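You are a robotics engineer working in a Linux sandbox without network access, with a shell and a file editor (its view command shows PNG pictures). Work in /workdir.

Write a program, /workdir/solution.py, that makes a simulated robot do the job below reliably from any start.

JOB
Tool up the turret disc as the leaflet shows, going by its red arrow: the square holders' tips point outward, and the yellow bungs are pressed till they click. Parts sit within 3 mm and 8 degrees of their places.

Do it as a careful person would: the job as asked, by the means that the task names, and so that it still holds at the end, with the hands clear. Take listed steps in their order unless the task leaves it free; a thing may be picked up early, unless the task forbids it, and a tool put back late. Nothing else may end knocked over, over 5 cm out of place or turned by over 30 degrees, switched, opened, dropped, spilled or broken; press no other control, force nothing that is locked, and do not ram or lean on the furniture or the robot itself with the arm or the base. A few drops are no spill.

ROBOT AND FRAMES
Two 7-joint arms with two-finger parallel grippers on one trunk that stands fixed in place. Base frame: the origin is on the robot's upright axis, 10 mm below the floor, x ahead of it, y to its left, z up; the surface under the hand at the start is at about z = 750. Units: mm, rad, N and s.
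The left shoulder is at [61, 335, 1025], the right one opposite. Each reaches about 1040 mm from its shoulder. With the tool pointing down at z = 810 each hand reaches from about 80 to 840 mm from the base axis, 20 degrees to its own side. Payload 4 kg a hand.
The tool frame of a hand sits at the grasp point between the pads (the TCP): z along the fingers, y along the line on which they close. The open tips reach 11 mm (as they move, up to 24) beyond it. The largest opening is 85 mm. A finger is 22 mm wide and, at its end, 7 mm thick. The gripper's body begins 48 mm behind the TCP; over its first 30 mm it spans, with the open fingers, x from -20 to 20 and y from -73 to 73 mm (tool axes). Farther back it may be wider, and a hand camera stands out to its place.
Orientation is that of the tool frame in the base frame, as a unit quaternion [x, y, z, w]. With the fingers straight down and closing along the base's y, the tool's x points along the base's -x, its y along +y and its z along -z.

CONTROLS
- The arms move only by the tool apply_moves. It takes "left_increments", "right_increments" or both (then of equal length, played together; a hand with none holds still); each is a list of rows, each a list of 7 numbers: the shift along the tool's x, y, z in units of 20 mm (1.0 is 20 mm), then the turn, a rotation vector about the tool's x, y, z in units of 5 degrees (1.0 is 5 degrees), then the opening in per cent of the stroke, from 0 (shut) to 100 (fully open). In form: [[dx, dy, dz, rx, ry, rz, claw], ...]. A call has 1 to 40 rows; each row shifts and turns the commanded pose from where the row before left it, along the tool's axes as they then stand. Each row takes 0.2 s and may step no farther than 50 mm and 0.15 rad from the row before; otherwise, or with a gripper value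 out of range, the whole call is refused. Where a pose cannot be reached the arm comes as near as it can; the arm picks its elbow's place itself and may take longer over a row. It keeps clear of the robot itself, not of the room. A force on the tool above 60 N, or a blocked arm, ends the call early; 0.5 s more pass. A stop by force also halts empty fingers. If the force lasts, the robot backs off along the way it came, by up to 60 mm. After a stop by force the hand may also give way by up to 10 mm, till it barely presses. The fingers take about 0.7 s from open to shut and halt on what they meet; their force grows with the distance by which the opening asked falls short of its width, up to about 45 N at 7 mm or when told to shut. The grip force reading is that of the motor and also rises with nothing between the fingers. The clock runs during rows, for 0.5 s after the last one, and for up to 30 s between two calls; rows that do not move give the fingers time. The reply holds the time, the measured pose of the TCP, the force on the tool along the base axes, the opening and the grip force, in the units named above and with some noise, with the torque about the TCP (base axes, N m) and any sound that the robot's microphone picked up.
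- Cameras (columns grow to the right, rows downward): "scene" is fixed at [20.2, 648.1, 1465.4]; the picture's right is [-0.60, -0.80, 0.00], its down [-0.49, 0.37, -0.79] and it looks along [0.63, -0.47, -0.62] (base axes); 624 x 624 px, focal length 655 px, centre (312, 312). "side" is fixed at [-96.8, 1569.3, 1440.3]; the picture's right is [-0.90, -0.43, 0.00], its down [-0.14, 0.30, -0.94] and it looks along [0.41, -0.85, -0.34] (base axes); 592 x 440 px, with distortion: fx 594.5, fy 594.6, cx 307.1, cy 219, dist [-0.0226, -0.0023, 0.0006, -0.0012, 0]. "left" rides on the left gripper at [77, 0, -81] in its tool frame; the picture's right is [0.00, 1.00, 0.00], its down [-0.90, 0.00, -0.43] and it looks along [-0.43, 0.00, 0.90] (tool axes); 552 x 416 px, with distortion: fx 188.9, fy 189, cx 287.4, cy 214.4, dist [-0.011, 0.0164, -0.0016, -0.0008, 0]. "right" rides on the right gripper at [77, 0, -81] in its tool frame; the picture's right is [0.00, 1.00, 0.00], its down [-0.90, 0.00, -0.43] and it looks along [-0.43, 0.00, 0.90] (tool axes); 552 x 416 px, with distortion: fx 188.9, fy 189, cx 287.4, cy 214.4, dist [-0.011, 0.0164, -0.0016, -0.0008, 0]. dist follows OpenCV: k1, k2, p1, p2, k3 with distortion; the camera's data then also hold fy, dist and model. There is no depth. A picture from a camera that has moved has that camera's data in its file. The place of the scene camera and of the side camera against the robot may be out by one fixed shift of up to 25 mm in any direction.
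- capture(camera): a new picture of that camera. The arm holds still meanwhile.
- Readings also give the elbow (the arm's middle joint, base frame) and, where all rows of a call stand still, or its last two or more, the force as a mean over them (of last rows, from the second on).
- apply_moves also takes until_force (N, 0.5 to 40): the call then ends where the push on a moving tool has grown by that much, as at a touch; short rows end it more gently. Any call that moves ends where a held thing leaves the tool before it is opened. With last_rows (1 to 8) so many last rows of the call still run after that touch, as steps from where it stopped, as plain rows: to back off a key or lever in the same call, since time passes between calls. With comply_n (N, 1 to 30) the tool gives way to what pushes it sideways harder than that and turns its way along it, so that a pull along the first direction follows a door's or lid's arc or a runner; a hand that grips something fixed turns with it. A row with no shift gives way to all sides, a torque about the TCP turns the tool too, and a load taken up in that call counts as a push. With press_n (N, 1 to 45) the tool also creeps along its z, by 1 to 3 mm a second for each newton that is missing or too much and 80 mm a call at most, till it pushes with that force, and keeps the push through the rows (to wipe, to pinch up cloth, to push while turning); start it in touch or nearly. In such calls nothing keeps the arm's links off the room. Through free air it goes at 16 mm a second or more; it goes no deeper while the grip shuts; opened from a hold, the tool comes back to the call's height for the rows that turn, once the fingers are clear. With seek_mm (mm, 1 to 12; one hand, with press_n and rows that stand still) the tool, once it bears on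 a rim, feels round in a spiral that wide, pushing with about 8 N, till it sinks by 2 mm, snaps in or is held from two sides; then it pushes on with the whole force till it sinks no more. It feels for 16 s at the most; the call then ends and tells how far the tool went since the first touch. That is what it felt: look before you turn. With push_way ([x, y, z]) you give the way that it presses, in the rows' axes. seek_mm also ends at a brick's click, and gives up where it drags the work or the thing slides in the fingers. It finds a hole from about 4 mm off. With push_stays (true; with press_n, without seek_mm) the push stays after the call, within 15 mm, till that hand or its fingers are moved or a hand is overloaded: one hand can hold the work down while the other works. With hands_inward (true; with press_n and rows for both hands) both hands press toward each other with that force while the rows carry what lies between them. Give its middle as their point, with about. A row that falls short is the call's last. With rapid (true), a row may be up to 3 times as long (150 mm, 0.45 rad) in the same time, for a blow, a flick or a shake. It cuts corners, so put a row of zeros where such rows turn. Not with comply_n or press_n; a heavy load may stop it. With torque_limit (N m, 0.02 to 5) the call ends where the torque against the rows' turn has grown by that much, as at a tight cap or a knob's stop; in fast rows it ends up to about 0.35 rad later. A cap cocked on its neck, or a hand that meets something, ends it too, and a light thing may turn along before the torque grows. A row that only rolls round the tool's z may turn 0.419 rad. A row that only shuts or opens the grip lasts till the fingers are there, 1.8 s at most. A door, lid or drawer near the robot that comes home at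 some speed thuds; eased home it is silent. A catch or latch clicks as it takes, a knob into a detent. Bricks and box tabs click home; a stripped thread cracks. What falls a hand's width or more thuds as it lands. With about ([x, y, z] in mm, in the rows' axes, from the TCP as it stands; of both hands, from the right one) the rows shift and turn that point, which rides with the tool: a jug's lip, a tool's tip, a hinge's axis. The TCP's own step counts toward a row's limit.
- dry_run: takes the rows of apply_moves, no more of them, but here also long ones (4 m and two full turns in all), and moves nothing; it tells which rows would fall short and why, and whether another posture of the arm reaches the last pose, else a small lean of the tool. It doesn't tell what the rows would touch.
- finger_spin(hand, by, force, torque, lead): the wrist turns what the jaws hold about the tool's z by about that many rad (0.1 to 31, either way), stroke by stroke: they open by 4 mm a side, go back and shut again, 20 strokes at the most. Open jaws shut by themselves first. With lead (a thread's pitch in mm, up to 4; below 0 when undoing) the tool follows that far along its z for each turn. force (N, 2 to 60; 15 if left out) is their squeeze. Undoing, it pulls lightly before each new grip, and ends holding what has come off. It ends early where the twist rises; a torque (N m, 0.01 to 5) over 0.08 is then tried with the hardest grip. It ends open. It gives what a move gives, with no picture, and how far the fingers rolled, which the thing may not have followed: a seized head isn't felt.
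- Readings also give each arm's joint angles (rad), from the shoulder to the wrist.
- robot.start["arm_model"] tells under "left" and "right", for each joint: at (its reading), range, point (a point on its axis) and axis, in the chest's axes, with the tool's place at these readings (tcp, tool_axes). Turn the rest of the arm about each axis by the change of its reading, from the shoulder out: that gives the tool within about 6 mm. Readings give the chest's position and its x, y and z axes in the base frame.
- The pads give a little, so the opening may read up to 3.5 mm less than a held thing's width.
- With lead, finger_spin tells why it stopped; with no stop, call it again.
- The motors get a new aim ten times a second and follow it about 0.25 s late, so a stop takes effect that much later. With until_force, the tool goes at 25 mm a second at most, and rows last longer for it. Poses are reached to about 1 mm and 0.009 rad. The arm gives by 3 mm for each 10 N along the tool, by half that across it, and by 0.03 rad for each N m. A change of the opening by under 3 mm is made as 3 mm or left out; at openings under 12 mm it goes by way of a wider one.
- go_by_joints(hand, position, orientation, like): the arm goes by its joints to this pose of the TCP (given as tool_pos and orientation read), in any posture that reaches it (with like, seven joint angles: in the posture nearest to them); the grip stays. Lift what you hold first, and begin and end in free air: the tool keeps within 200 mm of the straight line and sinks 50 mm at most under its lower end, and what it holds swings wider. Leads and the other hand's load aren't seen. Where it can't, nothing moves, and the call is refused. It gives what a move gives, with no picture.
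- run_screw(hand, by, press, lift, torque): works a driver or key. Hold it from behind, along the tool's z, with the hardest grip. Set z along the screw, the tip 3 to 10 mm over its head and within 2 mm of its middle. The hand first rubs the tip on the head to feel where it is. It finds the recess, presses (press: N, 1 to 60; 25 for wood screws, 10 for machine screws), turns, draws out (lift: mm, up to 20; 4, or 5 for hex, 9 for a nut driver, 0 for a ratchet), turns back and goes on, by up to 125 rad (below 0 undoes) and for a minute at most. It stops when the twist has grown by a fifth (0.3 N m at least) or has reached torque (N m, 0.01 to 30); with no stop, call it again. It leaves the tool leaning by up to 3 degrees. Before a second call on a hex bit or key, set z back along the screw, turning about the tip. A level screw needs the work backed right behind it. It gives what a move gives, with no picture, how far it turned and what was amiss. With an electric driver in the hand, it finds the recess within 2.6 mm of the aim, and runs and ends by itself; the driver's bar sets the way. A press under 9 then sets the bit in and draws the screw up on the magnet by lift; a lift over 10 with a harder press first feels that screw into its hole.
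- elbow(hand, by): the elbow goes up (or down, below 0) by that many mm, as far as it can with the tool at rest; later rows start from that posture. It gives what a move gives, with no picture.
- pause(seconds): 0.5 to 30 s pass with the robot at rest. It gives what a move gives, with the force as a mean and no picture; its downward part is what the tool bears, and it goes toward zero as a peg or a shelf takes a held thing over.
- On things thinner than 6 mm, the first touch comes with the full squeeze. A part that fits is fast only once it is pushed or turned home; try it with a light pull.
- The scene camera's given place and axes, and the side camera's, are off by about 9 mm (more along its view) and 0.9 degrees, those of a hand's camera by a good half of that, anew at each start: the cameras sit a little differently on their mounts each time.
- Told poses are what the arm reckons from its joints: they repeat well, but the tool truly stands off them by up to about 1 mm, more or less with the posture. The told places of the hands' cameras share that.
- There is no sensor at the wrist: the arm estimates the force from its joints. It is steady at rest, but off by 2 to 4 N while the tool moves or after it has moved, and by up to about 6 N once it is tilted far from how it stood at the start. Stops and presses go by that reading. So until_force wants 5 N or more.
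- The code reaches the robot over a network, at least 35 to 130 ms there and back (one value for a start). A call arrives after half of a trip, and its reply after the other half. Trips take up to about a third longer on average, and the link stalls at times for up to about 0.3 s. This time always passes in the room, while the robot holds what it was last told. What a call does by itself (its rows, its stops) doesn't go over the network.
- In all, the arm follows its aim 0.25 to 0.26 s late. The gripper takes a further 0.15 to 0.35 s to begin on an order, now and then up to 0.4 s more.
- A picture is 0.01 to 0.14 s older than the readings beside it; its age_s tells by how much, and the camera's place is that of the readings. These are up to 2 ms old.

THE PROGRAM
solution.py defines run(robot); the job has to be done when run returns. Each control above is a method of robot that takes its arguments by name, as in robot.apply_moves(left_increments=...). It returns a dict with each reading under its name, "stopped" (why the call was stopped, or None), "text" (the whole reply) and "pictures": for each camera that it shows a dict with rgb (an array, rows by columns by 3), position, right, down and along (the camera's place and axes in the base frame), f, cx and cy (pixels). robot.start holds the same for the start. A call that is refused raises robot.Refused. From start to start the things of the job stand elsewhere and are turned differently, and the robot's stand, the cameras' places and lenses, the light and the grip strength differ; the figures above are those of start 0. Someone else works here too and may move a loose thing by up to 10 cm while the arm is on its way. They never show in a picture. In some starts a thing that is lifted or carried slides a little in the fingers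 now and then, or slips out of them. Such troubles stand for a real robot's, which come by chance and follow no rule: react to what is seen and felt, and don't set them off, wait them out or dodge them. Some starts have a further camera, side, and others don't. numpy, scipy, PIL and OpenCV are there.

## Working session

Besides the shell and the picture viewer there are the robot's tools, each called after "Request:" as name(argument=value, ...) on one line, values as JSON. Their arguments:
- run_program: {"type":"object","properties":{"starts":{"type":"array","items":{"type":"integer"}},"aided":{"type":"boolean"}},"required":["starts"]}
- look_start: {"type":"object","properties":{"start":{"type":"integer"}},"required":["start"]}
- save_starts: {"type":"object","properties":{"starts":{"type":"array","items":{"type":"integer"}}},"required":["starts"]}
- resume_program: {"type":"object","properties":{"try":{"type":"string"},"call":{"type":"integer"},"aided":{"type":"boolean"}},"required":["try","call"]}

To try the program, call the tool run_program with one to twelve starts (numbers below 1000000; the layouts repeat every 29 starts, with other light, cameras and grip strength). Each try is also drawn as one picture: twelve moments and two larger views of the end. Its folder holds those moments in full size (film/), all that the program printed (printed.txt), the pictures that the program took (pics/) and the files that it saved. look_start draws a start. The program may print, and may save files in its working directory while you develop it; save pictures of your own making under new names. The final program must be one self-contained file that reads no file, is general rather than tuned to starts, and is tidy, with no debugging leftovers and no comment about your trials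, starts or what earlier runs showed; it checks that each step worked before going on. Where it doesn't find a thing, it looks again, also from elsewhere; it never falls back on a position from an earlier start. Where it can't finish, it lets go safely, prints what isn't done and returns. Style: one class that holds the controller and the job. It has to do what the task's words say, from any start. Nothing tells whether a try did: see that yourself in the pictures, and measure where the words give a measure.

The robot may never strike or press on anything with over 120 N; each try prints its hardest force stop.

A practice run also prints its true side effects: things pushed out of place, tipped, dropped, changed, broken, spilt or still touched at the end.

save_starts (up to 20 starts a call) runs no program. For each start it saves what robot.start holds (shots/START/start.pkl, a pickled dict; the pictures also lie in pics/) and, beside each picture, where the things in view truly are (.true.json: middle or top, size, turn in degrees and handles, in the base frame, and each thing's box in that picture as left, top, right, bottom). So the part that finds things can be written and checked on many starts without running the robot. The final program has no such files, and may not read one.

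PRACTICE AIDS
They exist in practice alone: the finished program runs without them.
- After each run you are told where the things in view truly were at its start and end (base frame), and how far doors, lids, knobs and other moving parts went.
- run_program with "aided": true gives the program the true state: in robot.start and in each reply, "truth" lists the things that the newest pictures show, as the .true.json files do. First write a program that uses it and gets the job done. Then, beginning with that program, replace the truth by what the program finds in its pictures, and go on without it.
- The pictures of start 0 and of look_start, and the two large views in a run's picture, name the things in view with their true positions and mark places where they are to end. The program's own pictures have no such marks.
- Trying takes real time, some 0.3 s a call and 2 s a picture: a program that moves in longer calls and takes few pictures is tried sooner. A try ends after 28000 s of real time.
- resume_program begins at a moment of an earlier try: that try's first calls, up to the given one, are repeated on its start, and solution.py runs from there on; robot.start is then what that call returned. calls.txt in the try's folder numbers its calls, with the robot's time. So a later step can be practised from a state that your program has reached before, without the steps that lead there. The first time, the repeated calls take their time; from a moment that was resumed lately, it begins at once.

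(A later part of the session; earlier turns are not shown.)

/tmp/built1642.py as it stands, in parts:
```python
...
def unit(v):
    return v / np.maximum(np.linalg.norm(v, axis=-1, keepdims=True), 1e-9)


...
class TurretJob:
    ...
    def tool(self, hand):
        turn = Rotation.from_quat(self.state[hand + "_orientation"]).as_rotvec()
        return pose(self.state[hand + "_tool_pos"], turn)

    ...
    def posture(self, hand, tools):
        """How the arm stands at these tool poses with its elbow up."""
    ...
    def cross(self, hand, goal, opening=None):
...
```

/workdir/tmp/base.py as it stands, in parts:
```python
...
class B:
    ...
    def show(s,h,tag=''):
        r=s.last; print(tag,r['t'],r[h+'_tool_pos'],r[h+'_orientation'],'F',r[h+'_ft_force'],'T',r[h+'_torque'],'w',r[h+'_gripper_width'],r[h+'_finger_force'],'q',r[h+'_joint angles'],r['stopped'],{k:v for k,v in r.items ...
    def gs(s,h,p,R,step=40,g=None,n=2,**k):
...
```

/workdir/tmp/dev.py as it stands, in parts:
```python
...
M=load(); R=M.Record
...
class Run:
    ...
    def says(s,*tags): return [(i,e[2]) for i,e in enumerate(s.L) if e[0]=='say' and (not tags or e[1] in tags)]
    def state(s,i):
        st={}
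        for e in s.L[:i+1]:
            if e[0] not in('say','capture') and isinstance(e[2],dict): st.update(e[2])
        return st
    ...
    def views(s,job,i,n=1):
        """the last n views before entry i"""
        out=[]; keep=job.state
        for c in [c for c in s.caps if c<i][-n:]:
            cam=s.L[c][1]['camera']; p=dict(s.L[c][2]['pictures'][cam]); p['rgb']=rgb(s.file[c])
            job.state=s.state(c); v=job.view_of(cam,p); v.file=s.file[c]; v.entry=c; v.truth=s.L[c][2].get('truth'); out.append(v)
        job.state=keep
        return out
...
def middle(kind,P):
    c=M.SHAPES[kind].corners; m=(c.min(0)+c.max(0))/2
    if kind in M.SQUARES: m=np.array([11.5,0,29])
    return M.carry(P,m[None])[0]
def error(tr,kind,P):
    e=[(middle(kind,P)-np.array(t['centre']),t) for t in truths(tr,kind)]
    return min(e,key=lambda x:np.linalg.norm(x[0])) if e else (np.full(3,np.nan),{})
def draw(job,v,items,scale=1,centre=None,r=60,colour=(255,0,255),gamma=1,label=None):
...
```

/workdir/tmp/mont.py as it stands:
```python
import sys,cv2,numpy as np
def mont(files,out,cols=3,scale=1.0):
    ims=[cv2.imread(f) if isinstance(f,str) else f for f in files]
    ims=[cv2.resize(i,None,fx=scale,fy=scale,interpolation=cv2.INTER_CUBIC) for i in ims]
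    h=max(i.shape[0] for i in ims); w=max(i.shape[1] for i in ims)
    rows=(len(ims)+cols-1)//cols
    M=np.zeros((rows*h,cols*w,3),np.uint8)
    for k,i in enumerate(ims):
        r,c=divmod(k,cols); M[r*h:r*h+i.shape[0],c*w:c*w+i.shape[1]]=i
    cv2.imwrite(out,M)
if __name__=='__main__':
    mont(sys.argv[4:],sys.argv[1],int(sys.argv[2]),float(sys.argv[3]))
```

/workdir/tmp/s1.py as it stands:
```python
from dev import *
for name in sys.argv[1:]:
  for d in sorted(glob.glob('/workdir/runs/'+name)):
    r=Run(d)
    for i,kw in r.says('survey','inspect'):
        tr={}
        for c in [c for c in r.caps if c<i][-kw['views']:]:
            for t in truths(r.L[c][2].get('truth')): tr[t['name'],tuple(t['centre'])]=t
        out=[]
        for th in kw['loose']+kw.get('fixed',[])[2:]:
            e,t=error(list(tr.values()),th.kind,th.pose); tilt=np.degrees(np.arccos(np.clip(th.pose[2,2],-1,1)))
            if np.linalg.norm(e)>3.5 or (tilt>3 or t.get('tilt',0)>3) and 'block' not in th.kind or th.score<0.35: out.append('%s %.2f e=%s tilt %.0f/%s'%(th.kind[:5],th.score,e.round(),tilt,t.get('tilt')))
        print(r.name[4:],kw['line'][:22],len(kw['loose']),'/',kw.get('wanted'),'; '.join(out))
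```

Request:
run_program(starts=[0,3,4,6,1,2], aided=true)

```text
start 0: the program ran to its end; ended at 904 s after 421 calls; force stops 0; side effects: none; picture: runs/012_start0/film.png
truly, at the start (base frame, mm): roughing holder middle [499.0, 425.0, 787.0], turned -164.0 degrees; finishing holder middle [416.0, 370.0, 779.0], turned 176.0 degrees; round holder middle [671.0, 566.0, 780.0], turned 60.0 degrees; reducing sleeve middle [477.0, 284.0, 767.0], turned 85.0 degrees; coated drill middle [619.0, -25.0, 805.0], turned -68.0 degrees; round holder middle [747.0, 349.0, 788.0], turned -91.0 degrees; reducing sleeve middle [643.0, -275.0, 767.0], turned -24.0 degrees; countersink middle [556.0, -126.0, 787.0], turned -69.0 degrees; round holder middle [649.0, 316.0, 780.0], turned 20.0 degrees; reducing sleeve middle [849.0, -109.0, 767.0], turned -147.0 degrees; reamer middle [659.0, -127.0, 810.0], turned -68.0 degrees; station bung middle [515.0, -14.0, 763.0], turned -77.0 degrees; station bung middle [512.0, -71.0, 763.0], turned -71.0 degrees; station bung middle [540.0, -241.0, 763.0], turned -155.0 degrees; drill block middle [639.0, -76.0, 765.0], turned -68.0 degrees; short nylon block middle [520.0, 395.0, 769.0], turned -74.0 degrees
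truly, at the end (base frame, mm): roughing holder middle [529.0, 158.0, 815.0], turned -172.0 degrees; finishing holder middle [710.0, 183.0, 815.0], turned 7.0 degrees; round holder middle [571.0, 107.0, 816.0], turned -4.0 degrees; reducing sleeve middle [571.0, 107.0, 839.0], turned 63.0 degrees; coated drill middle [571.0, 108.0, 870.0], turned -64.0 degrees; round holder middle [608.0, 250.0, 816.0], turned -97.0 degrees; reducing sleeve middle [683.0, 123.0, 839.0], turned 6.0 degrees; countersink middle [683.0, 123.0, 857.0], turned -128.0 degrees; round holder middle [683.0, 123.0, 816.0], turned -96.0 degrees; reducing sleeve middle [608.0, 250.0, 839.0], turned -112.0 degrees; reamer middle [617.0, 223.0, 853.0], turned -50.0 degrees; station bung middle [668.0, 235.0, 819.0], turned -42.0 degrees; station bung middle [631.0, 91.0, 821.0], turned -54.0 degrees; station bung middle [555.0, 219.0, 819.0], turned -136.0 degrees; short nylon block middle [520.0, 395.0, 769.0], turned -73.0 degrees
!top t=175 c79 kind=bung off=-0.5 0.2 2.5 clicked=False
!top t=184 c84 kind=bung off=-0.8 -0.7 1.7 clicked=False
!seek t=276 c126 kind=blue holder off=0.2 -1.1 0.9 clicked=False stop=: it sank and bears again, or is held from
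!lost t=517 c243 kind=countersink width=0.000 z=124.48
!lost t=638 c298 kind=reamer width=0.000 z=140.57
!noplan t=898 c419 kind=reamer parts=0
!end t=904 c421 missing=[('reamer', 7)]

start 3: the program ran to its end; ended at 555 s after 272 calls; force stops 0; side effects: none; picture: runs/012_start3/film.png
truly, at the start (base frame, mm): roughing holder middle [530.0, 471.0, 763.0], turned -112.0 degrees; finishing holder middle [433.0, 179.0, 763.0], turned 155.0 degrees; round holder middle [631.0, 470.0, 764.0], turned 141.0 degrees; reducing sleeve middle [781.0, 156.0, 751.0], turned -4.0 degrees; coated drill middle [779.0, -36.0, 789.0], turned -104.0 degrees; round holder middle [724.0, 331.0, 772.0], turned -56.0 degrees; reducing sleeve middle [678.0, -322.0, 751.0], turned -52.0 degrees; countersink middle [506.0, 63.0, 771.0], turned 24.0 degrees; round holder middle [624.0, 257.0, 764.0], turned -88.0 degrees; reducing sleeve middle [494.0, 111.0, 751.0], turned -39.0 degrees; reamer middle [751.0, -143.0, 794.0], turned -104.0 degrees; station bung middle [615.0, -69.0, 748.0], turned 62.0 degrees; station bung middle [522.0, -52.0, 748.0], turned 40.0 degrees; station bung middle [594.0, -128.0, 748.0], turned -78.0 degrees; short nylon block middle [510.0, 320.0, 753.0], turned -82.0 degrees; long nylon block middle [724.0, 331.0, 753.0], turned -56.0 degrees
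truly, at the end (base frame, mm): roughing holder middle [548.0, 73.0, 799.0], turned -172.0 degrees; finishing holder middle [729.0, 98.0, 799.0], turned 8.0 degrees; round holder middle [703.0, 37.0, 800.0], turned 57.0 degrees; reducing sleeve middle [703.0, 37.0, 823.0], turned -63.0 degrees; coated drill middle [591.0, 22.0, 854.0], turned -89.0 degrees; round holder middle [591.0, 22.0, 800.0], turned -97.0 degrees; reducing sleeve middle [628.0, 165.0, 823.0], turned -17.0 degrees; countersink middle [703.0, 37.0, 841.0], turned 27.0 degrees; round holder middle [628.0, 165.0, 800.0], turned -107.0 degrees; reducing sleeve middle [591.0, 22.0, 823.0], turned -40.0 degrees; reamer middle [628.0, 165.0, 860.0], turned -76.0 degrees; station bung middle [689.0, 149.0, 808.0], turned 121.0 degrees; station bung middle [650.0, 6.0, 804.0], turned 59.0 degrees; station bung middle [575.0, 134.0, 804.0], turned -67.0 degrees; short nylon block middle [510.0, 320.0, 753.0], turned -82.0 degrees
!top t=174 c80 kind=bung off=-1.7 1.0 0.5 clicked=True
!top t=209 c99 kind=bung off=-0.1 0.6 3.6 clicked=False
!top t=217 c104 kind=bung off=0.1 -0.5 4.0 clicked=False
!top t=250 c123 kind=bung off=-1.8 0.8 1.2 clicked=True
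!end t=555 c272 missing=[]

start 4: the program ran to its end; ended at 641 s after 309 calls; force stops 0; side effects: none; picture: runs/012_start4/film.png
truly, at the start (base frame, mm): roughing holder middle [529.0, 196.0, 772.0], turned -19.0 degrees; finishing holder middle [495.0, 74.0, 772.0], turned 87.0 degrees; round holder middle [869.0, 211.0, 781.0], turned -126.0 degrees; reducing sleeve middle [533.0, -459.0, 760.0], turned 39.0 degrees; coated drill middle [674.0, -318.0, 798.0], turned -90.0 degrees; round holder middle [677.0, 135.0, 773.0], turned 16.0 degrees; reducing sleeve middle [632.0, 56.0, 760.0], turned 97.0 degrees; countersink middle [825.0, -65.0, 780.0], turned -122.0 degrees; round holder middle [788.0, 98.0, 781.0], turned -126.0 degrees; reducing sleeve middle [759.0, -249.0, 760.0], turned 171.0 degrees; reamer middle [673.0, -428.0, 803.0], turned -90.0 degrees; station bung middle [500.0, -268.0, 756.0], turned -10.0 degrees; station bung middle [600.0, -248.0, 756.0], turned 76.0 degrees; station bung middle [457.0, -356.0, 756.0], turned 53.0 degrees; short nylon block middle [608.0, 160.0, 762.0], turned -98.0 degrees; drill block middle [674.0, -373.0, 758.0], turned -90.0 degrees
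truly, at the end (base frame, mm): roughing holder middle [575.0, -87.0, 808.0], turned 172.0 degrees; finishing holder middle [756.0, -114.0, 808.0], turned -9.0 degrees; round holder middle [677.0, -22.0, 809.0], turned 160.0 degrees; reducing sleeve middle [601.0, -149.0, 832.0], turned 75.0 degrees; coated drill middle [601.0, -149.0, 863.0], turned -81.0 degrees; round holder middle [601.0, -149.0, 809.0], turned 56.0 degrees; reducing sleeve middle [713.0, -165.0, 832.0], turned 38.0 degrees; countersink middle [860.0, -276.0, 752.0], turned -19.0 degrees; round holder middle [713.0, -165.0, 809.0], turned -115.0 degrees; reducing sleeve middle [678.0, -22.0, 832.0], turned 180.0 degrees; reamer middle [678.0, -22.0, 868.0], turned -56.0 degrees; station bung middle [654.0, -180.0, 813.0], turned 13.0 degrees; station bung middle [730.0, -53.0, 812.0], turned 80.0 degrees; station bung middle [618.0, -37.0, 813.0], turned 82.0 degrees; drill block middle [673.0, -373.0, 758.0], turned -90.0 degrees
!top t=176 c79 kind=bung off=-2.6 -0.4 1.1 clicked=True
!top t=236 c112 kind=bung off=-1.6 -0.2 0.7 clicked=True
!noplan t=607 c295 kind=countersink parts=1
!end t=641 c309 missing=[('countersink', 4)]

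start 6: the program ran to its end; ended at 596 s after 272 calls; force stops 0; side effects: none; picture: runs/012_start6/film.png
truly, at the start (base frame, mm): roughing holder middle [377.0, 405.0, 780.0], turned -149.0 degrees; finishing holder middle [413.0, 345.0, 780.0], turned -149.0 degrees; round holder middle [544.0, 675.0, 773.0], turned 144.0 degrees; reducing sleeve middle [584.0, 92.0, 760.0], turned -16.0 degrees; coated drill middle [857.0, 138.0, 797.0], turned -83.0 degrees; round holder middle [428.0, 516.0, 773.0], turned -5.0 degrees; reducing sleeve middle [689.0, 140.0, 760.0], turned -172.0 degrees; countersink middle [695.0, 42.0, 780.0], turned -107.0 degrees; round holder middle [466.0, 282.0, 773.0], turned -147.0 degrees; reducing sleeve middle [525.0, 146.0, 760.0], turned -112.0 degrees; reamer middle [871.0, 28.0, 803.0], turned -83.0 degrees; station bung middle [605.0, -9.0, 756.0], turned 76.0 degrees; station bung middle [744.0, -119.0, 756.0], turned 23.0 degrees; station bung middle [661.0, -85.0, 756.0], turned -31.0 degrees; short nylon block middle [405.0, 381.0, 762.0], turned -59.0 degrees; long nylon block middle [526.0, 532.0, 762.0], turned -59.0 degrees
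truly, at the end (base frame, mm): roughing holder middle [536.0, 215.0, 808.0], turned -149.0 degrees; finishing holder middle [692.0, 310.0, 808.0], turned 31.0 degrees; round holder middle [595.0, 185.0, 809.0], turned 100.0 degrees; reducing sleeve middle [595.0, 185.0, 832.0], turned -11.0 degrees; coated drill middle [595.0, 185.0, 862.0], turned -92.0 degrees; round holder middle [692.0, 244.0, 809.0], turned -83.0 degrees; reducing sleeve middle [692.0, 244.0, 832.0], turned -143.0 degrees; countersink middle [692.0, 244.0, 850.0], turned -92.0 degrees; round holder middle [572.0, 331.0, 809.0], turned -145.0 degrees; reducing sleeve middle [573.0, 331.0, 832.0], turned 178.0 degrees; reamer middle [573.0, 331.0, 868.0], turned -46.0 degrees; station bung middle [656.0, 195.0, 812.0], turned 99.0 degrees; station bung middle [537.0, 283.0, 816.0], turned 43.0 degrees; station bung middle [633.0, 341.0, 812.0], turned -78.0 degrees; long nylon block middle [526.0, 532.0, 762.0], turned -59.0 degrees; short nylon block middle [404.0, 381.0, 762.0], turned -59.0 degrees
!top t=184 c80 kind=bung off=-1.5 0.1 -0.2 clicked=True
!seek t=264 c110 kind=bung off=1.4 0.5 5.0 clicked=False stop=
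!top t=279 c117 kind=bung off=-0.0 -0.3 4.0 clicked=False
!top t=288 c122 kind=bung off=0.5 -0.5 5.3 clicked=False
!end t=596 c272 missing=[]

start 1: the program ran to its end; ended at 783 s after 372 calls; force stops 0; side effects: none; picture: runs/012_start1/film.png
truly, at the start (base frame, mm): roughing holder middle [602.0, 1.0, 761.0], turned -86.0 degrees; finishing holder middle [480.0, -199.0, 761.0], turned -23.0 degrees; round holder middle [757.0, 2.0, 762.0], turned -37.0 degrees; reducing sleeve middle [654.0, -750.0, 749.0], turned -65.0 degrees; coated drill middle [629.0, -531.0, 786.0], turned -148.0 degrees; round holder middle [806.0, -304.0, 770.0], turned -123.0 degrees; reducing sleeve middle [482.0, -479.0, 749.0], turned -10.0 degrees; countersink middle [524.0, -724.0, 769.0], turned 36.0 degrees; round holder middle [707.0, -263.0, 762.0], turned 174.0 degrees; reducing sleeve middle [325.0, -578.0, 749.0], turned 97.0 degrees; reamer middle [536.0, -589.0, 792.0], turned -148.0 degrees; station bung middle [425.0, -435.0, 745.0], turned -47.0 degrees; station bung middle [316.0, -420.0, 745.0], turned 177.0 degrees; station bung middle [280.0, -528.0, 745.0], turned 122.0 degrees; short nylon block middle [639.0, -81.0, 751.0], turned -122.0 degrees; drill block middle [582.0, -560.0, 747.0], turned -148.0 degrees
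truly, at the end (base frame, mm): roughing holder middle [509.0, -294.0, 797.0], turned 148.0 degrees; finishing holder middle [664.0, -392.0, 797.0], turned -32.0 degrees; round holder middle [604.0, -421.0, 798.0], turned -55.0 degrees; reducing sleeve middle [629.0, -275.0, 821.0], turned -19.0 degrees; coated drill middle [509.0, -361.0, 851.0], turned -127.0 degrees; round holder middle [629.0, -275.0, 798.0], turned 35.0 degrees; reducing sleeve middle [509.0, -361.0, 821.0], turned 7.0 degrees; countersink middle [604.0, -421.0, 839.0], turned 73.0 degrees; round holder middle [509.0, -361.0, 798.0], turned -147.0 degrees; reducing sleeve middle [604.0, -421.0, 821.0], turned 132.0 degrees; reamer middle [630.0, -275.0, 857.0], turned -105.0 degrees; station bung middle [545.0, -411.0, 805.0], turned -34.0 degrees; station bung middle [569.0, -265.0, 801.0], turned -76.0 degrees; station bung middle [666.0, -325.0, 805.0], turned 158.0 degrees; drill block middle [582.0, -560.0, 747.0], turned -148.0 degrees
!top t=178 c80 kind=bung off=0.1 -0.9 4.2 clicked=False
!top t=187 c85 kind=bung off=-0.9 -0.1 3.1 clicked=False
!top t=223 c104 kind=bung off=0.2 -0.2 3.9 clicked=False
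!top t=231 c109 kind=bung off=-0.1 0.4 3.9 clicked=False
!lost t=365 c172 kind=round holder width=0.000 z=106.50
!seek t=748 c355 kind=countersink off=-0.6 -0.5 -0.0 clicked=False stop=): it sank and bears again, or is held fro
!end t=783 c372 missing=[]

start 2: the program crashed; ended at 433 s after 210 calls; force stops 0; side effects: tu round2 is still touched; picture: runs/012_start2/film.png
truly, at the start (base frame, mm): roughing holder middle [589.0, -120.0, 781.0], turned 136.0 degrees; finishing holder middle [497.0, -272.0, 773.0], turned 169.0 degrees; round holder middle [709.0, -191.0, 782.0], turned -132.0 degrees; reducing sleeve middle [370.0, -344.0, 761.0], turned 141.0 degrees; coated drill middle [432.0, -700.0, 799.0], turned -141.0 degrees; round holder middle [761.0, -341.0, 774.0], turned -85.0 degrees; reducing sleeve middle [637.0, -516.0, 761.0], turned 103.0 degrees; countersink middle [163.0, -696.0, 781.0], turned -89.0 degrees; round holder middle [696.0, -395.0, 774.0], turned 82.0 degrees; reducing sleeve middle [593.0, -579.0, 761.0], turned 146.0 degrees; reamer middle [347.0, -770.0, 804.0], turned -141.0 degrees; station bung middle [328.0, -474.0, 758.0], turned 121.0 degrees; station bung middle [293.0, -543.0, 758.0], turned -148.0 degrees; station bung middle [292.0, -694.0, 758.0], turned -114.0 degrees; drill block middle [390.0, -735.0, 759.0], turned -141.0 degrees; short nylon block middle [573.0, -153.0, 763.0], turned -134.0 degrees
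truly, at the end (base frame, mm): roughing holder middle [442.0, -402.0, 809.0], turned 146.0 degrees; finishing holder middle [593.0, -505.0, 809.0], turned -34.0 degrees; round holder middle [439.0, -469.0, 810.0], turned 127.0 degrees; reducing sleeve middle [370.0, -344.0, 761.0], turned 141.0 degrees; coated drill middle [432.0, -700.0, 799.0], turned -141.0 degrees; round holder middle [533.0, -532.0, 810.0], turned -71.0 degrees; reducing sleeve middle [637.0, -516.0, 761.0], turned 103.0 degrees; countersink middle [163.0, -696.0, 781.0], turned -89.0 degrees; round holder middle [601.0, -588.0, 888.0], turned -123.0 degrees; reducing sleeve middle [593.0, -579.0, 761.0], turned 146.0 degrees; reamer middle [347.0, -770.0, 804.0], turned -141.0 degrees; station bung middle [474.0, -520.0, 817.0], turned 133.0 degrees; station bung middle [597.0, -439.0, 814.0], turned -104.0 degrees; station bung middle [503.0, -375.0, 814.0], turned -22.0 degrees; turret leaflet middle [751.0, -660.0, 877.0], turned -123.0 degrees; drill block middle [390.0, -735.0, 759.0], turned -141.0 degrees
!top t=136 c63 kind=bung off=0.2 -0.6 3.6 clicked=False
!top t=145 c68 kind=bung off=-0.2 -0.4 3.2 clicked=False
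!top t=178 c87 kind=bung off=-1.6 -0.4 0.2 clicked=True
!lost t=292 c138 kind=round holder width=0.000 z=97.86
!cross t=429 c205 hand=right miss=478.36 stop=None odd=[]
Traceback (most recent call last):
  File "solution.py", line 1377, in run
    TurretJob(robot).work()  #D
    ~~~~~~~~~~~~~~~~~~~~~^^
  File "solution.py", line 1368, in work
    self.do_step(kind, station)
    ~~~~~~~~~~~~^^^^^^^^^^^^^^^
  File "solution.py", line 1355, in do_step
    (self.seat_part if plan.station else self.put_down)(plan)
    ~~~~~~~~~~~~~~~~~~~~~~~~~~~~~~~~~~~~~~~~~~~~~~~~~~~^^^^^^
  File "solution.py", line 1245, in put_down
    self.slide(plan.hand, raised(tool, -4), 1.5, until_force=6)
    ~~~~~~~~~~^^^^^^^^^^^^^^^^^^^^^^^^^^^^^^^^^^^^^^^^^^^^^^^^^
  File "solution.py", line 410, in slide
    return self.drive(hand, self.line(self.aim[hand], goal, step), **options)
           ~~~~~~~~~~^^^^^^^^^^^^^^^^^^^^^^^^^^^^^^^^^^^^^^^^^^^^^^^^^^^^^^^^
  File "solution.py", line 393, in drive
    reply = self.note(self.robot.apply_moves(**{hand + "_increments": rows}, **options))
                      ~~~~~~~~~~~~~~~~~~~~~~^^^^^^^^^^^^^^^^^^^^^^^^^^^^^^^^^^^^^^^^^^^
  File "solution.py", line 1395, in call
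    reply = getattr(self.inner, name)(**kw)
Refused: row 1 steps farther than a row can; nothing moved
```

```bash
cd /workdir/tmp && cat > b1.py <<'E'
from dev import *
for name in sys.argv[1:]:
  for d in sorted(glob.glob('/workdir/runs/'+name)):
    r=Run(d); on=False
    for i,kw in r.says():
        tag=r.L[i][1]
        if tag=='plan':
            on=kw['kind']=='bung' and kw['station']
            if on: print('\n',r.name[4:],kw['hand'],kw['tilts'][3].round(),end=': ')
        if not on: continue
        if tag in('in','press','!seek','!top'):
            st=r.state(i); h=[h for h in M.HANDS if h!=kw['world']['parked']][0]
            print(tag,kw['off'].round(1),np.round(st[h+'_ft_force']) if tag!='in' else '','CLICK' if kw['clicked'] else '',end=' ')
        if tag=='seated':
            c=[c for c in r.caps if c<i][-1]; e,t=error(r.L[c][2].get('truth'),'bung',kw['place']); print('[proud %.1f tilt %s]'%(kw['shift'][2],t.get('tilt')),end=' ')
E
python b1.py '012*' | sed 's/  */ /g; s/\[ /[/g'
```

```text
 start0 left 0.0: in [0.3 -0.2 6.9] press [2.6 -1.6 -1. ] [-13. 6. 39.] [proud -0.5 tilt 7] !top [-0.5 0.2 2.5] [-20. 8. 46.] [proud 0.4 tilt 7] !top [-0.8 -0.7 1.7] [-18. 8. 45.] [proud 0.3 tilt 6] 
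 start0 left 0.0: in [-0.2 -0.1 4.4] press [1.1 -0.5 -4.8] [-16. 2. 41.] CLICK [proud -0.4 tilt 0] 
 start0 left 15.0: in [-0.1 -0.3 4.3] press [-0.2 -0.2 -1.3] [-16. 5. 43.] CLICK [proud -0.7 tilt 0] 
 start1 right 0.0: in [0.2 -0.2 6.6] press [2.8 -0.5 0.7] [-10. -1. 42.] [proud 0.4 tilt 6] !top [0.1 -0.9 4.2] [-13. -2. 45.] [proud 1.4 tilt 6] !top [-0.9 -0.1 3.1] [-16. 0. 46.] [proud 1.1 tilt 6] 
 start1 right 0.0: in [0.1 -0.6 6. ] press [2.9 -0.3 1. ] [-12. -2. 41.] [proud 1.5 tilt 8] !top [0.2 -0.2 3.9] [-17. -3. 45.] [proud 1.4 tilt 8] !top [-0.1 0.4 3.9] [-18. -2. 46.] [proud 1.5 tilt 8] 
 start1 right 15.0: in [-0.3 1.1 5. ] press [0. -0.3 -2.5] [-10. -5. 41.] CLICK [proud -0.3 tilt 0] 
 start2 right 0.0: in [0.2 -0. 5.1] press [2.2 -0.9 0.6] [-9. 4. 41.] [proud 1.0 tilt 7] !top [0.2 -0.6 3.6] [-12. 6. 44.] [proud 1.1 tilt 7] !top [-0.2 -0.4 3.2] [-12. 5. 45.] [proud 1.4 tilt 7] 
 start2 right 0.0: in [-0.4 -0.1 5.5] press [1.9 -0.3 -1.9] [-13. 0. 39.] [proud 0.2 tilt 6] !top [-1.6 -0.4 0.2] [-18. 4. 45.] CLICK [proud -0.7 tilt 1] 
 start2 right 0.0: in [0.9 -0.2 4.9] press [0.7 -0.3 -4.6] [-13. -1. 39.] CLICK [proud -0.5 tilt 0] 
 start3 left 0.0: in [0.5 0.1 6.2] press [2.5 -1. -0.7] [-12. 5. 39.] [proud -0.5 tilt 6] !top [-1.7 1. 0.5] [-16. 9. 43.] CLICK [proud -0.3 tilt 1] 
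 start3 left 0.0: in [-0.3 -0.4 7.8] press [2.5 -1.1 1.5] [-10. 2. 39.] [proud 1.3 tilt 7] !top [-0.1 0.6 3.6] [-17. 5. 44.] [proud 0.8 tilt 8] !top [0.1 -0.5 4. ] [-17. 6. 45.] [proud 1.5 tilt 8] 
 start3 left 0.0: in [-0.4 -0.3 5.4] press [2.2 -1.1 -1.2] [-12. 4. 40.] [proud -1.1 tilt 6] !top [-1.8 0.8 1.2] [-18. 6. 45.] CLICK [proud -1.0 tilt 1] 
 start4 right 0.0: in [-0.1 -0.2 5.7] press [1.8 0.8 -1.3] [-14. -4. 40.] [proud -1.1 tilt 7] !top [-2.6 -0.4 1.1] [-22. -4. 44.] CLICK [proud -0.6 tilt 1] 
 start4 right 15.0: in [0.2 0. 5.4] press [0.3 0. -0.9] [-20. -7. 41.] CLICK [proud -0.1 tilt 0] 
 start4 right 0.0: in [0.4 0.1 5.6] press [2.3 0.8 -2. ] [-10. -6. 38.] [proud -0.8 tilt 6] !top [-1.6 -0.2 0.7] [-21. -10. 44.] CLICK [proud -0.9 tilt 1] 
 start6 left 0.0: in [-0.3 -0.1 5.3] press [1.8 -0.5 -1.9] [-12. 2. 39.] [proud 0.6 tilt 6] !top [-1.5 0.1 -0.2] [-20. 8. 44.] CLICK [proud -0.4 tilt 1] 
 start6 left 15.0: in [0.4 0.1 4.5] press [0.1 0.1 -3.2] [-14. 1. 41.] CLICK [proud -0.5 tilt 0] 
 start6 right 15.0: in [0.8 0.4 8.6] !seek [1.4 0.5 5. ] [2. 6. 6.] press [1.9 0.8 3.9] [-3. -3. 3.] [proud 0.9 tilt 7] !top [-0. -0.3 4. ] [-16. -21. 43.] [proud -0.5 tilt 8] !top [0.5 -0.5 5.3] [-14. -20. 44.] [proud -0.7 tilt 8] 
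```

```bash
cd /workdir && grep '^in' runs/012_start1/notes.txt | head -3; cat > solution.py <<'E'
import numpy as np
from scipy.spatial.transform import Rotation
def run(robot):
    h='right'; s=robot.start; p0=np.array(s[h+'_tool_pos']); R=Rotation.from_quat(s[h+'_orientation']).as_matrix()
    out=p0-[61,-335,0]; out[2]=0; print('dist',np.linalg.norm(out)); out/=np.linalg.norm(out); up=np.array([0,0,1.]); A=np.array([out,np.cross(up,out),up]); print('toolx',A@R[:,0])
    def go(tag,d,n=1,rest=2,**kw):
        v=R.T@(A.T@np.array(d,float))/20/n
        try: r=robot.apply_moves(**{h+'_increments':[[*v,0,0,0,0]]*n+[[0]*7]*rest},**kw)
        except robot.Refused as e: print(tag,e); return
        rot=Rotation.from_matrix(Rotation.from_quat(r[h+'_orientation']).as_matrix()@R.T).as_rotvec()
        print(tag,(A@(r[h+'_tool_pos']-p0)).round(1),(A@r[h+'_ft_force']).round(1),(A@rot).round(3),r.get('heard'),str(r['stopped'])[28:70])
    go('down2',(0,0,-2)); go('down2',(0,0,-2)); go('in2',(-2,0,0)); go('down2',(0,0,-2)); go('in2',(-2,0,0)); go('left2',(0,2,0)); go('right2',(0,-2,0))
    for k in range(4): go('both',(-2,0,-2))
E
```

```text
in t=165 c73 off=0.2 -0.2 6.6 clicked=False
in t=209 c97 off=0.1 -0.6 6.0 clicked=False
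in t=256 c121 off=-0.3 1.1 5.0 clicked=False
```

Request:
resume_program(try="012_start1", call=73)

```text
start 1: the program ran to its end; ended at 178 s after 11 calls; force stops 0; side effects: tu bung0 is still touched; picture: runs/013_start1/film.png
truly, at the start (base frame, mm): roughing holder middle [602.0, 1.0, 761.0], turned -86.0 degrees; finishing holder middle [480.0, -199.0, 761.0], turned -23.0 degrees; round holder middle [757.0, 2.0, 762.0], turned -37.0 degrees; reducing sleeve middle [654.0, -750.0, 749.0], turned -65.0 degrees; coated drill middle [629.0, -531.0, 786.0], turned -148.0 degrees; round holder middle [806.0, -304.0, 770.0], turned -123.0 degrees; reducing sleeve middle [482.0, -479.0, 749.0], turned -10.0 degrees; countersink middle [524.0, -724.0, 769.0], turned 36.0 degrees; round holder middle [707.0, -263.0, 762.0], turned 174.0 degrees; reducing sleeve middle [325.0, -578.0, 749.0], turned 97.0 degrees; reamer middle [536.0, -589.0, 792.0], turned -148.0 degrees; station bung middle [425.0, -435.0, 745.0], turned -47.0 degrees; station bung middle [316.0, -420.0, 745.0], turned 177.0 degrees; station bung middle [280.0, -528.0, 745.0], turned 122.0 degrees; short nylon block middle [639.0, -81.0, 751.0], turned -122.0 degrees; drill block middle [582.0, -560.0, 747.0], turned -148.0 degrees
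truly, at the end (base frame, mm): roughing holder middle [602.0, 1.0, 761.0], turned -86.0 degrees; finishing holder middle [480.0, -199.0, 761.0], turned -23.0 degrees; round holder middle [757.0, 2.0, 762.0], turned -37.0 degrees; reducing sleeve middle [654.0, -750.0, 749.0], turned -65.0 degrees; coated drill middle [629.0, -531.0, 786.0], turned -148.0 degrees; round holder middle [806.0, -304.0, 770.0], turned -123.0 degrees; reducing sleeve middle [482.0, -479.0, 749.0], turned -10.0 degrees; countersink middle [524.0, -724.0, 769.0], turned 36.0 degrees; round holder middle [707.0, -263.0, 762.0], turned 174.0 degrees; reducing sleeve middle [325.0, -578.0, 749.0], turned 97.0 degrees; reamer middle [536.0, -589.0, 792.0], turned -148.0 degrees; station bung middle [542.0, -411.0, 806.0], turned -34.0 degrees; station bung middle [316.0, -420.0, 745.0], turned 177.0 degrees; station bung middle [280.0, -528.0, 745.0], turned 122.0 degrees; drill block middle [582.0, -560.0, 747.0], turned -148.0 degrees; long nylon block middle [806.0, -304.0, 751.0], turned -123.0 degrees
dist 490.3879280732755
toolx [ 0.99251246  0.12212765 -0.00196543]
down2 [0. 0. 0.] [ 0.5 -0.4  3.9] [0. 0. 0.] None 
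down2 [0. 0. 0.] [-0.7 -0.5  7.6] [0. 0. 0.] None 
in2 [-0.3  0.1  0. ] [ 2.1 -2.2  7.4] [-0.003 -0.006  0.   ] None 
down2 [-0.3  0.1  0. ] [ 1.2 -2.3 11.1] [-0.003 -0.008  0.   ] None 
in2 [-0.9 -0.1 -0.3] [ 3.7 -1.3 10.1] [-0.002 -0.012  0.   ] None 
left2 [-0.9 -0.  -0.3] [ 3.9 -2.5 10. ] [-0.004 -0.013 -0.002] None 
right2 [-0.9 -0.  -0.3] [ 3.9 -1.3  9.9] [-0.002 -0.012 -0.002] None 
both [-1.1 -0.2 -0.3] [ 4.3 -2.  12.8] [-0.002 -0.016 -0.002] None 
both [-1.2  0.  -1.1] [ 7.4 -2.9 13.2] [-0.003 -0.023 -0.002] None 
both [-1.6 -0.1 -1.2] [ 9.  -2.7 14.8] [-0.002 -0.031  0.   ] None 
both [-3.2 -0.2 -2.2] [ 7.4 -1.4 16.5] [-0.001 -0.033  0.   ] None
```

```bash
cd /workdir && python - <<'E'
s=open('solution.py').read()
s=s[:s.index("    go('down2'")]
open('tmp/exp_head.py','w').write(s)
s+='''    go('pc',(0,0,0),rest=6,press_n=10,comply_n=2)
    w=R.T@A.T@np.array([-.5,0,-1])
    for f in (10,20,30,40,45): go('way%d'%f,(0,0,0),rest=6,press_n=f,push_way=list(w/np.linalg.norm(w)))
'''
open('solution.py','w').write(s)
E
```

```text
(no output)
```

Request:
resume_program(try="012_start1", call=73)

```text
start 1: the program ran to its end; ended at 177 s after 6 calls; force stops 0; side effects: tu bung0 is still touched; picture: runs/014_start1/film.png
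truly, at the start (base frame, mm): roughing holder middle [602.0, 1.0, 761.0], turned -86.0 degrees; finishing holder middle [480.0, -199.0, 761.0], turned -23.0 degrees; round holder middle [757.0, 2.0, 762.0], turned -37.0 degrees; reducing sleeve middle [654.0, -750.0, 749.0], turned -65.0 degrees; coated drill middle [629.0, -531.0, 786.0], turned -148.0 degrees; round holder middle [806.0, -304.0, 770.0], turned -123.0 degrees; reducing sleeve middle [482.0, -479.0, 749.0], turned -10.0 degrees; countersink middle [524.0, -724.0, 769.0], turned 36.0 degrees; round holder middle [707.0, -263.0, 762.0], turned 174.0 degrees; reducing sleeve middle [325.0, -578.0, 749.0], turned 97.0 degrees; reamer middle [536.0, -589.0, 792.0], turned -148.0 degrees; station bung middle [425.0, -435.0, 745.0], turned -47.0 degrees; station bung middle [316.0, -420.0, 745.0], turned 177.0 degrees; station bung middle [280.0, -528.0, 745.0], turned 122.0 degrees; short nylon block middle [639.0, -81.0, 751.0], turned -122.0 degrees; drill block middle [582.0, -560.0, 747.0], turned -148.0 degrees
truly, at the end (base frame, mm): roughing holder middle [602.0, 1.0, 761.0], turned -86.0 degrees; finishing holder middle [480.0, -199.0, 761.0], turned -23.0 degrees; round holder middle [757.0, 2.0, 762.0], turned -37.0 degrees; reducing sleeve middle [654.0, -750.0, 749.0], turned -65.0 degrees; coated drill middle [629.0, -531.0, 786.0], turned -148.0 degrees; round holder middle [806.0, -304.0, 770.0], turned -123.0 degrees; reducing sleeve middle [482.0, -479.0, 749.0], turned -10.0 degrees; countersink middle [524.0, -724.0, 769.0], turned 36.0 degrees; round holder middle [707.0, -263.0, 762.0], turned 174.0 degrees; reducing sleeve middle [325.0, -578.0, 749.0], turned 97.0 degrees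; reamer middle [536.0, -589.0, 792.0], turned -148.0 degrees; station bung middle [544.0, -411.0, 801.0], turned -34.0 degrees; station bung middle [316.0, -420.0, 745.0], turned 177.0 degrees; station bung middle [280.0, -528.0, 745.0], turned 122.0 degrees; drill block middle [582.0, -560.0, 747.0], turned -148.0 degrees; long nylon block middle [806.0, -304.0, 751.0], turned -123.0 degrees
dist 490.3879280732755
toolx [ 0.99251246  0.12212765 -0.00196543]
pc [-0.1 -0.   0. ] [-0.  -0.5 10. ] [ 0.001 -0.004  0.   ] None 
way10 [-0.1 -0.  -0.1] [-0.3 -1.5 11.7] [-0.001 -0.004  0.   ] None 
way20 [-0.8  0.1 -1.8] [ 0.8 -2.  22.2] [-0.001 -0.018 -0.002] None 
way30 [-1.3 -0.1 -6.8] [ 7.5 -1.1 27. ] [-0.001 -0.034  0.   ] snap 
way40 [ -1.9  -0.2 -10.4] [ 9.4 -2.2 38.3] [ 0.    -0.044 -0.002] None 
way45 [ -2.   -0.2 -10.5] [ 9.2 -1.7 46.7] [ 0.001 -0.052  0.   ] None
```

```bash
cd /workdir && cp tmp/exp_head.py solution.py && cat >> solution.py <<'E'
    for f in (20,30,40): go('pc%d'%f,(0,0,0),rest=8,press_n=f,comply_n=2)
E
```

```text
(no output)
```

Request:
resume_program(try="012_start1", call=73)

```text
start 1: the program ran to its end; ended at 172 s after 3 calls; force stops 0; side effects: tu bung0 is still touched; picture: runs/015_start1/film.png
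truly, at the start (base frame, mm): roughing holder middle [602.0, 1.0, 761.0], turned -86.0 degrees; finishing holder middle [480.0, -199.0, 761.0], turned -23.0 degrees; round holder middle [757.0, 2.0, 762.0], turned -37.0 degrees; reducing sleeve middle [654.0, -750.0, 749.0], turned -65.0 degrees; coated drill middle [629.0, -531.0, 786.0], turned -148.0 degrees; round holder middle [806.0, -304.0, 770.0], turned -123.0 degrees; reducing sleeve middle [482.0, -479.0, 749.0], turned -10.0 degrees; countersink middle [524.0, -724.0, 769.0], turned 36.0 degrees; round holder middle [707.0, -263.0, 762.0], turned 174.0 degrees; reducing sleeve middle [325.0, -578.0, 749.0], turned 97.0 degrees; reamer middle [536.0, -589.0, 792.0], turned -148.0 degrees; station bung middle [425.0, -435.0, 745.0], turned -47.0 degrees; station bung middle [316.0, -420.0, 745.0], turned 177.0 degrees; station bung middle [280.0, -528.0, 745.0], turned 122.0 degrees; short nylon block middle [639.0, -81.0, 751.0], turned -122.0 degrees; drill block middle [582.0, -560.0, 747.0], turned -148.0 degrees
truly, at the end (base frame, mm): roughing holder middle [602.0, 1.0, 761.0], turned -86.0 degrees; finishing holder middle [480.0, -199.0, 761.0], turned -23.0 degrees; round holder middle [757.0, 2.0, 762.0], turned -37.0 degrees; reducing sleeve middle [654.0, -750.0, 749.0], turned -65.0 degrees; coated drill middle [629.0, -531.0, 786.0], turned -148.0 degrees; round holder middle [806.0, -304.0, 770.0], turned -123.0 degrees; reducing sleeve middle [482.0, -479.0, 749.0], turned -10.0 degrees; countersink middle [524.0, -724.0, 769.0], turned 36.0 degrees; round holder middle [707.0, -263.0, 762.0], turned 174.0 degrees; reducing sleeve middle [325.0, -578.0, 749.0], turned 97.0 degrees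; reamer middle [536.0, -589.0, 792.0], turned -148.0 degrees; station bung middle [544.0, -411.0, 801.0], turned -34.0 degrees; station bung middle [316.0, -420.0, 745.0], turned 177.0 degrees; station bung middle [280.0, -528.0, 745.0], turned 122.0 degrees; drill block middle [582.0, -560.0, 747.0], turned -148.0 degrees; long nylon block middle [806.0, -304.0, 751.0], turned -123.0 degrees
dist 490.3879280732755
toolx [ 0.99251246  0.12212765 -0.00196543]
pc20 [ 0.5 -0.7 -1.9] [ 0.8 -2.5 19.4] [ 0.016  0.016 -0.   ] None 
pc30 [ 0.5 -0.6 -6.5] [-1.9 -3.4 28.1] [ 0.014  0.018 -0.   ] snap 
pc40 [  0.3  -0.1 -10.7] [-0.5 -2.  40. ] [-0.001  0.022 -0.002] None
```

```bash
cd /workdir/tmp && tail -8 ../runs/012_start2/notes.txt | cut -c1-150; cat > j1.py <<'E'
from dev import *
r=Run(sys.argv[1]); h=sys.argv[2]; a,b=int(sys.argv[3]),int(sys.argv[4])
calls=[e for e in r.L if e[0]!='say']
job=r.job(r.says()[0][0])
for n in range(a,b+1):
    name,kw,rep=calls[n]
    if name=='capture' or not isinstance(rep,dict): print(n,name,rep if not isinstance(rep,dict) else ''); continue
    job.state.update(rep); p=job.posture(h,job.tool(h))
    rows=kw.get(h+'_increments')
    print(n,name,rows and len(rows),rep['t'],np.round(rep[h+'_tool_pos']),job.tool(h)[:3,2],np.array(rep[h+'_joint angles']),'reach %.0f bend %.2f roll %.2f twist %.2f lift %.2f'%(p.reach,p.bend,p.roll,p.twist,p.lift),np.array(rep[h+'_ft_force']).round(),rep['text'].split(']]')[-1].replace('\n',' ')[:200])
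E
python j1.py 012_start2 right 200 208
```

```text
taker t=392 c192 kind=station score=0.80 match=0.77 shift=0.1 -0.0
in t=398 c194 off=0.3 -0.0 -0.1 clicked=False
seated t=402 c197 kind=round holder score=0.55 match=0.82 shift=0.1 -0.0 -0.8 home=True
plan t=402 c197 kind=round holder station=None hand=right cost=7.20 tilts=180.0 90.0 45.0 45.0
sight t=410 c199 kind=round holder score=0.54 match=0.70 shift=-0.1 -0.2
grip t=416 c202 width=19.60 want=19.50
!cross t=429 c205 hand=right miss=478.36 stop=None odd=[]
hold t=429 c206 kind=round holder score=0.70 match=0.85 shift=-0.2 -0.1 turn=0.000
200 apply_moves 3 411.8 [ 785. -405.  839.] [ 0.56 -0.44 -0.71] [0.29 0.93 0.32 1.45 0.94 0.36 1.49] reach 557 bend 0.54 roll 1.29 twist -1.29 lift 0.65 [-2.  1.  3.] 
201 apply_moves 10 414.4 [ 786. -406.  803.] [ 0.56 -0.44 -0.71] [0.32 1.   0.39 1.45 0.96 0.29 1.4 ] reach 556 bend 0.52 roll 1.40 twist -1.16 lift 0.59 [1. 3. 3.] 
202 apply_moves 4 416.3 [ 786. -406.  804.] [ 0.56 -0.44 -0.71] [0.32 1.   0.39 1.45 0.96 0.29 1.4 ] reach 557 bend 0.52 roll 1.40 twist -1.16 lift 0.59 [1. 4. 3.] 
203 apply_moves 7 418.3 [ 786. -406.  848.] [ 0.56 -0.44 -0.71] [0.27 0.92 0.3  1.44 0.94 0.39 1.51] reach 559 bend 0.55 roll 1.26 twist -1.33 lift 0.67 [-1.  1.  2.] 
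204 apply_moves 40 428.6 [ 584. -575.  902.] [ 0.62 -0.16 -0.77] [-0.81  0.54 -0.38  2.01  3.05  0.05  3.08] reach 401 bend 0.19 roll 1.89 twist -1.66 lift 1.07 [ 0.  2. -1.] 
205 apply_moves 24 429.4 [ 583. -575.  902.] [ 0.62 -0.17 -0.77] [-0.79  0.53 -0.36  2.01  3.04  0.05  3.08] reach 401 bend 0.17 roll 1.87 twist -1.64 lift 1.08 [-1.  2. -0.] 
206 capture 
207 apply_moves 40 430.4 [ 582. -576.  901.] [ 0.62 -0.17 -0.77] [-0.8   0.53 -0.36  2.01  3.05  0.05  3.08] reach 400 bend 0.18 roll 1.89 twist -1.66 lift 1.07 [-2.  3. -2.] 
208 apply_moves 11 431.1 [ 579. -574.  901.] [ 0.62 -0.17 -0.77] [-0.79  0.52 -0.36  2.03  3.05  0.07  3.08] reach 395 bend 0.18 roll 1.97 twist -1.75 lift 1.08 [0. 3. 1.] 
```

```bash
cd /workdir/tmp && python - <<'E'
from dev import *
r=Run('012_start2'); calls=[e for e in r.L if e[0]!='say']
base=set(calls[200][2])
for n in (204,205): print({k:v for k,v in calls[n][2].items() if k not in base}, calls[n][2]['text'][:300])
print(r.L[0][2]['arm_model']['right']['range'],r.L[0][2]['arm_model']['left']['range'])
# relation of posture to joints
for name in ('012_start2','012_start3'):
  r=Run(name); job=r.job(r.says()[0][0])
  for h in M.HANDS:
    X=[]
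    for e in r.L:
        if e[0]=='apply_moves' and h+'_increments' in e[1] and isinstance(e[2],dict):
            job.state.update(e[2]); T=job.tool(h); p=job.posture(h,T); w=p.wrist-job.arm[h].shoulder
            level=M.unit(np.cross(M.UP,w))
            X.append([np.arctan2(w[1],w[0]),np.pi/2-p.lift,0,np.arccos(M.unit(p.elbow-job.arm[h].shoulder)@M.unit(p.wrist-p.elbow)),p.roll*np.sign(T[:3,2]@level),p.bend,p.twist]+list(e[2][h+'_joint angles']))
    X=np.array(X)[:-4]
    if len(X)>10: print(h,[np.polyfit(X[:,k],X[:,7+k],1).round(2).tolist() for k in (0,1,3,4,5,6)],'j3',X[:,9].min(),X[:,9].max())
E
python s1.py '012*' | grep -v '/ [0-9]* $' | cut -c1-200; grep 'inspect' ../runs/012*/notes.txt | cut -c13-140
```

```text
{'right hand out of reach, approached as far as the arm can': 'row 40 (row 40: joint 5, 7 at its end (1 is at the shoulder); short by 14.0 mm and 0.087 rad)'} t: 428.6
left_tool_pos: [365.9, 587.6, 1001.8]
left_orientation: [0.939, 0.343, 0.0, 0.001]
left_ft_force: [-1.9, -1.9, 0.2]
left_torque: [0.23, -0.67, -0.17]
left_gripper_width: 85.2
left_finger_force: 0.0
left_joint angles: [-0.073, 0.319, 0.841, 1.723, -0.255, 1.213, 0.279]
left_elbow: [196.0, 34
{'right hand out of reach, approached as far as the arm can': 'row 1 (row 1: joint 5, 7 at its end (1 is at the shoulder); short by 14.0 mm and 0.087 rad)'} t: 429.4
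left_tool_pos: [365.8, 587.6, 1001.9]
left_orientation: [0.939, 0.343, 0.001, 0.001]
left_ft_force: [-1.9, -1.9, 0.3]
left_torque: [0.24, -0.67, -0.17]
left_gripper_width: 85.2
left_finger_force: 0.0
left_joint angles: [-0.073, 0.319, 0.841, 1.723, -0.255, 1.213, 0.279]
left_elbow: [196.0, 
[[-3.05433, 3.05433], [-2.19911, 2.19911], [-3.05433, 3.05433], [0.03491, 2.53073], [-3.05433, 3.05433], [-2.04204, 2.04204], [-3.05433, 3.05433]] [[-3.05433, 3.05433], [-2.19911, 2.19911], [-3.05433, 3.05433], [0.03491, 2.53073], [-3.05433, 3.05433], [-2.04204, 2.04204], [-3.05433, 3.05433]]
right [[0.77, 0.03], [0.99, 0.01], [1.0, 0.0], [-0.22, -0.03], [0.98, 0.02], [-0.86, 0.1]] j3 -0.585 0.635
left [[-0.82, 0.02], [1.01, 0.0], [1.0, -0.01], [0.47, 0.09], [0.98, 0.03], [0.88, -0.03]] j3 -0.648 0.328
right [[0.96, -0.06], [1.0, 0.01], [1.0, -0.01], [-0.34, 0.18], [0.99, 0.01], [-0.95, -0.09]] j3 -0.515 0.229
start0 survey t=565 c271 view 2 / 2 count 0.43 e=[-1.  1. -0.] tilt 84/84
start0 inspect t=583 c277 vie 1 / None count 0.46 e=[-1.  0. -0.] tilt 84/84
start0 inspect t=705 c333 vie 1 / None reame 0.38 e=[-28.  41. -63.] tilt 11/63
start0 inspect t=720 c339 vie 1 / None reame 0.35 e=[-13.  39.  -4.] tilt 6/63
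start0 survey t=761 c366 view 1 / 1 reame 0.21 e=[-28. -75.  22.] tilt 0/63
start0 inspect t=793 c373 vie 1 / None reame 0.50 e=[-8.  2.  7.] tilt 17/63
start0 inspect t=808 c379 vie 1 / None reame 0.23 e=[-25.  43. -49.] tilt 0/63
start0 survey t=849 c406 view 1 / 1 reame 0.32 e=[-31.  44. -49.] tilt 0/63
start0 inspect t=881 c413 vie 1 / None reame 0.40 e=[-43.  39. -47.] tilt 21/63
start0 inspect t=898 c419 vie 1 / None reame -0.03 e=[  -7. -232.  -49.] tilt 180/63
start1 survey t=406 c200 view 8 / 8 round 0.35 e=[ 0. -1. -0.] tilt 90/90
start1 inspect t=428 c207 vie 1 / None round 0.37 e=[ 1. -1.  0.] tilt 90/90
start1 survey t=544 c263 view 7 / 7 round 0.28 e=[ 1. -2.  4.] tilt 90/80
start1 inspect t=565 c270 vie 1 / None round 0.32 e=[-1.  0.  1.] tilt 72/80
start1 inspect t=585 c278 vie 1 / None round 0.31 e=[ 0. -1.  1.] tilt 79/80
start2 survey t=328 c165 view 9 / 9 round 0.48 e=[-1.  0. -1.] tilt 180/180
start2 inspect t=346 c171 vie 1 / None round 0.52 e=[-0. -0. -1.] tilt 180/180
start4 survey t=556 c276 view 2 / 2 count 0.22 e=[ 3. -1.  0.] tilt 84/84
start4 inspect t=577 c283 vie 1 / None count 0.32 e=[ 2. -2.  0.] tilt 84/84
start4 inspect t=593 c289 vie 1 / None count 0.18 e=[-157. -108.    0.] tilt 84/84
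start4 inspect t=607 c295 vie 1 / None count 0.48 e=[ 40. -98.  17.] tilt 3/84
start0/notes.txt:inspect t=583 c277 views=3 loose=1 kind=countersink score=0.46 match=0.74 tilt=84.22
start0/notes.txt:inspect t=705 c333 views=3 loose=1 kind=reamer score=0.38 match=0.33 tilt=11.08
start0/notes.txt:inspect t=720 c339 views=3 loose=1 kind=reamer score=0.35 match=0.36 tilt=6.07
start0/notes.txt:inspect t=793 c373 views=3 loose=1 kind=reamer score=0.50 match=0.24 tilt=16.67
start0/notes.txt:inspect t=808 c379 views=3 loose=1 kind=reamer score=0.23 match=0.17 tilt=0.000
start0/notes.txt:inspect t=881 c413 views=3 loose=1 kind=reamer score=0.40 match=0.18 tilt=21.02
start0/notes.txt:inspect t=898 c419 views=3 loose=1 kind=reamer score=-0.031 match=0.23 tilt=180.00
start1/notes.txt:inspect t=428 c207 views=3 loose=1 kind=round holder score=0.37 match=0.73 tilt=90.00
start1/notes.txt:inspect t=565 c270 views=3 loose=1 kind=round holder score=0.32 match=0.47 tilt=71.77
start1/notes.txt:inspect t=585 c278 views=3 loose=1 kind=round holder score=0.31 match=0.66 tilt=78.51
start2/notes.txt:inspect t=346 c171 views=3 loose=1 kind=round holder score=0.52 match=0.80 tilt=180.00
start4/notes.txt:inspect t=577 c283 views=3 loose=1 kind=countersink score=0.32 match=0.35 tilt=84.22
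start4/notes.txt:inspect t=593 c289 views=3 loose=1 kind=countersink score=0.18 match=0.100 tilt=84.22
start4/notes.txt:inspect t=607 c295 views=3 loose=1 kind=countersink score=0.48 match=0.43 tilt=3.13
```

```bash
cd /workdir/tmp && cat > v3.py <<'E'
from dev import *
# views of inspections: run, index list
ims=[]
for a in sys.argv[1:]:
    name,n=a.split(':'); r=Run(name); i,kw=r.says('inspect')[int(n)]; job=r.job(i)
    th=(kw['loose'] or [kw['part']])[0]; vs=r.views(job,i,kw['views']) if kw['views'] else []
    row=[draw(job,v,[(th.kind,th.pose)],2,middle(th.kind,th.pose),95,gamma=0.8,label=a) for v in vs]
    ims+=(row+[np.zeros((10,10,3),np.uint8)]*4)[:4]
mont(ims,'/workdir/tmp/a.png',4,1)
E
python v3.py 012_start4:-1 012_start0:-1 012_start0:-4
```

```text
(no output)
```

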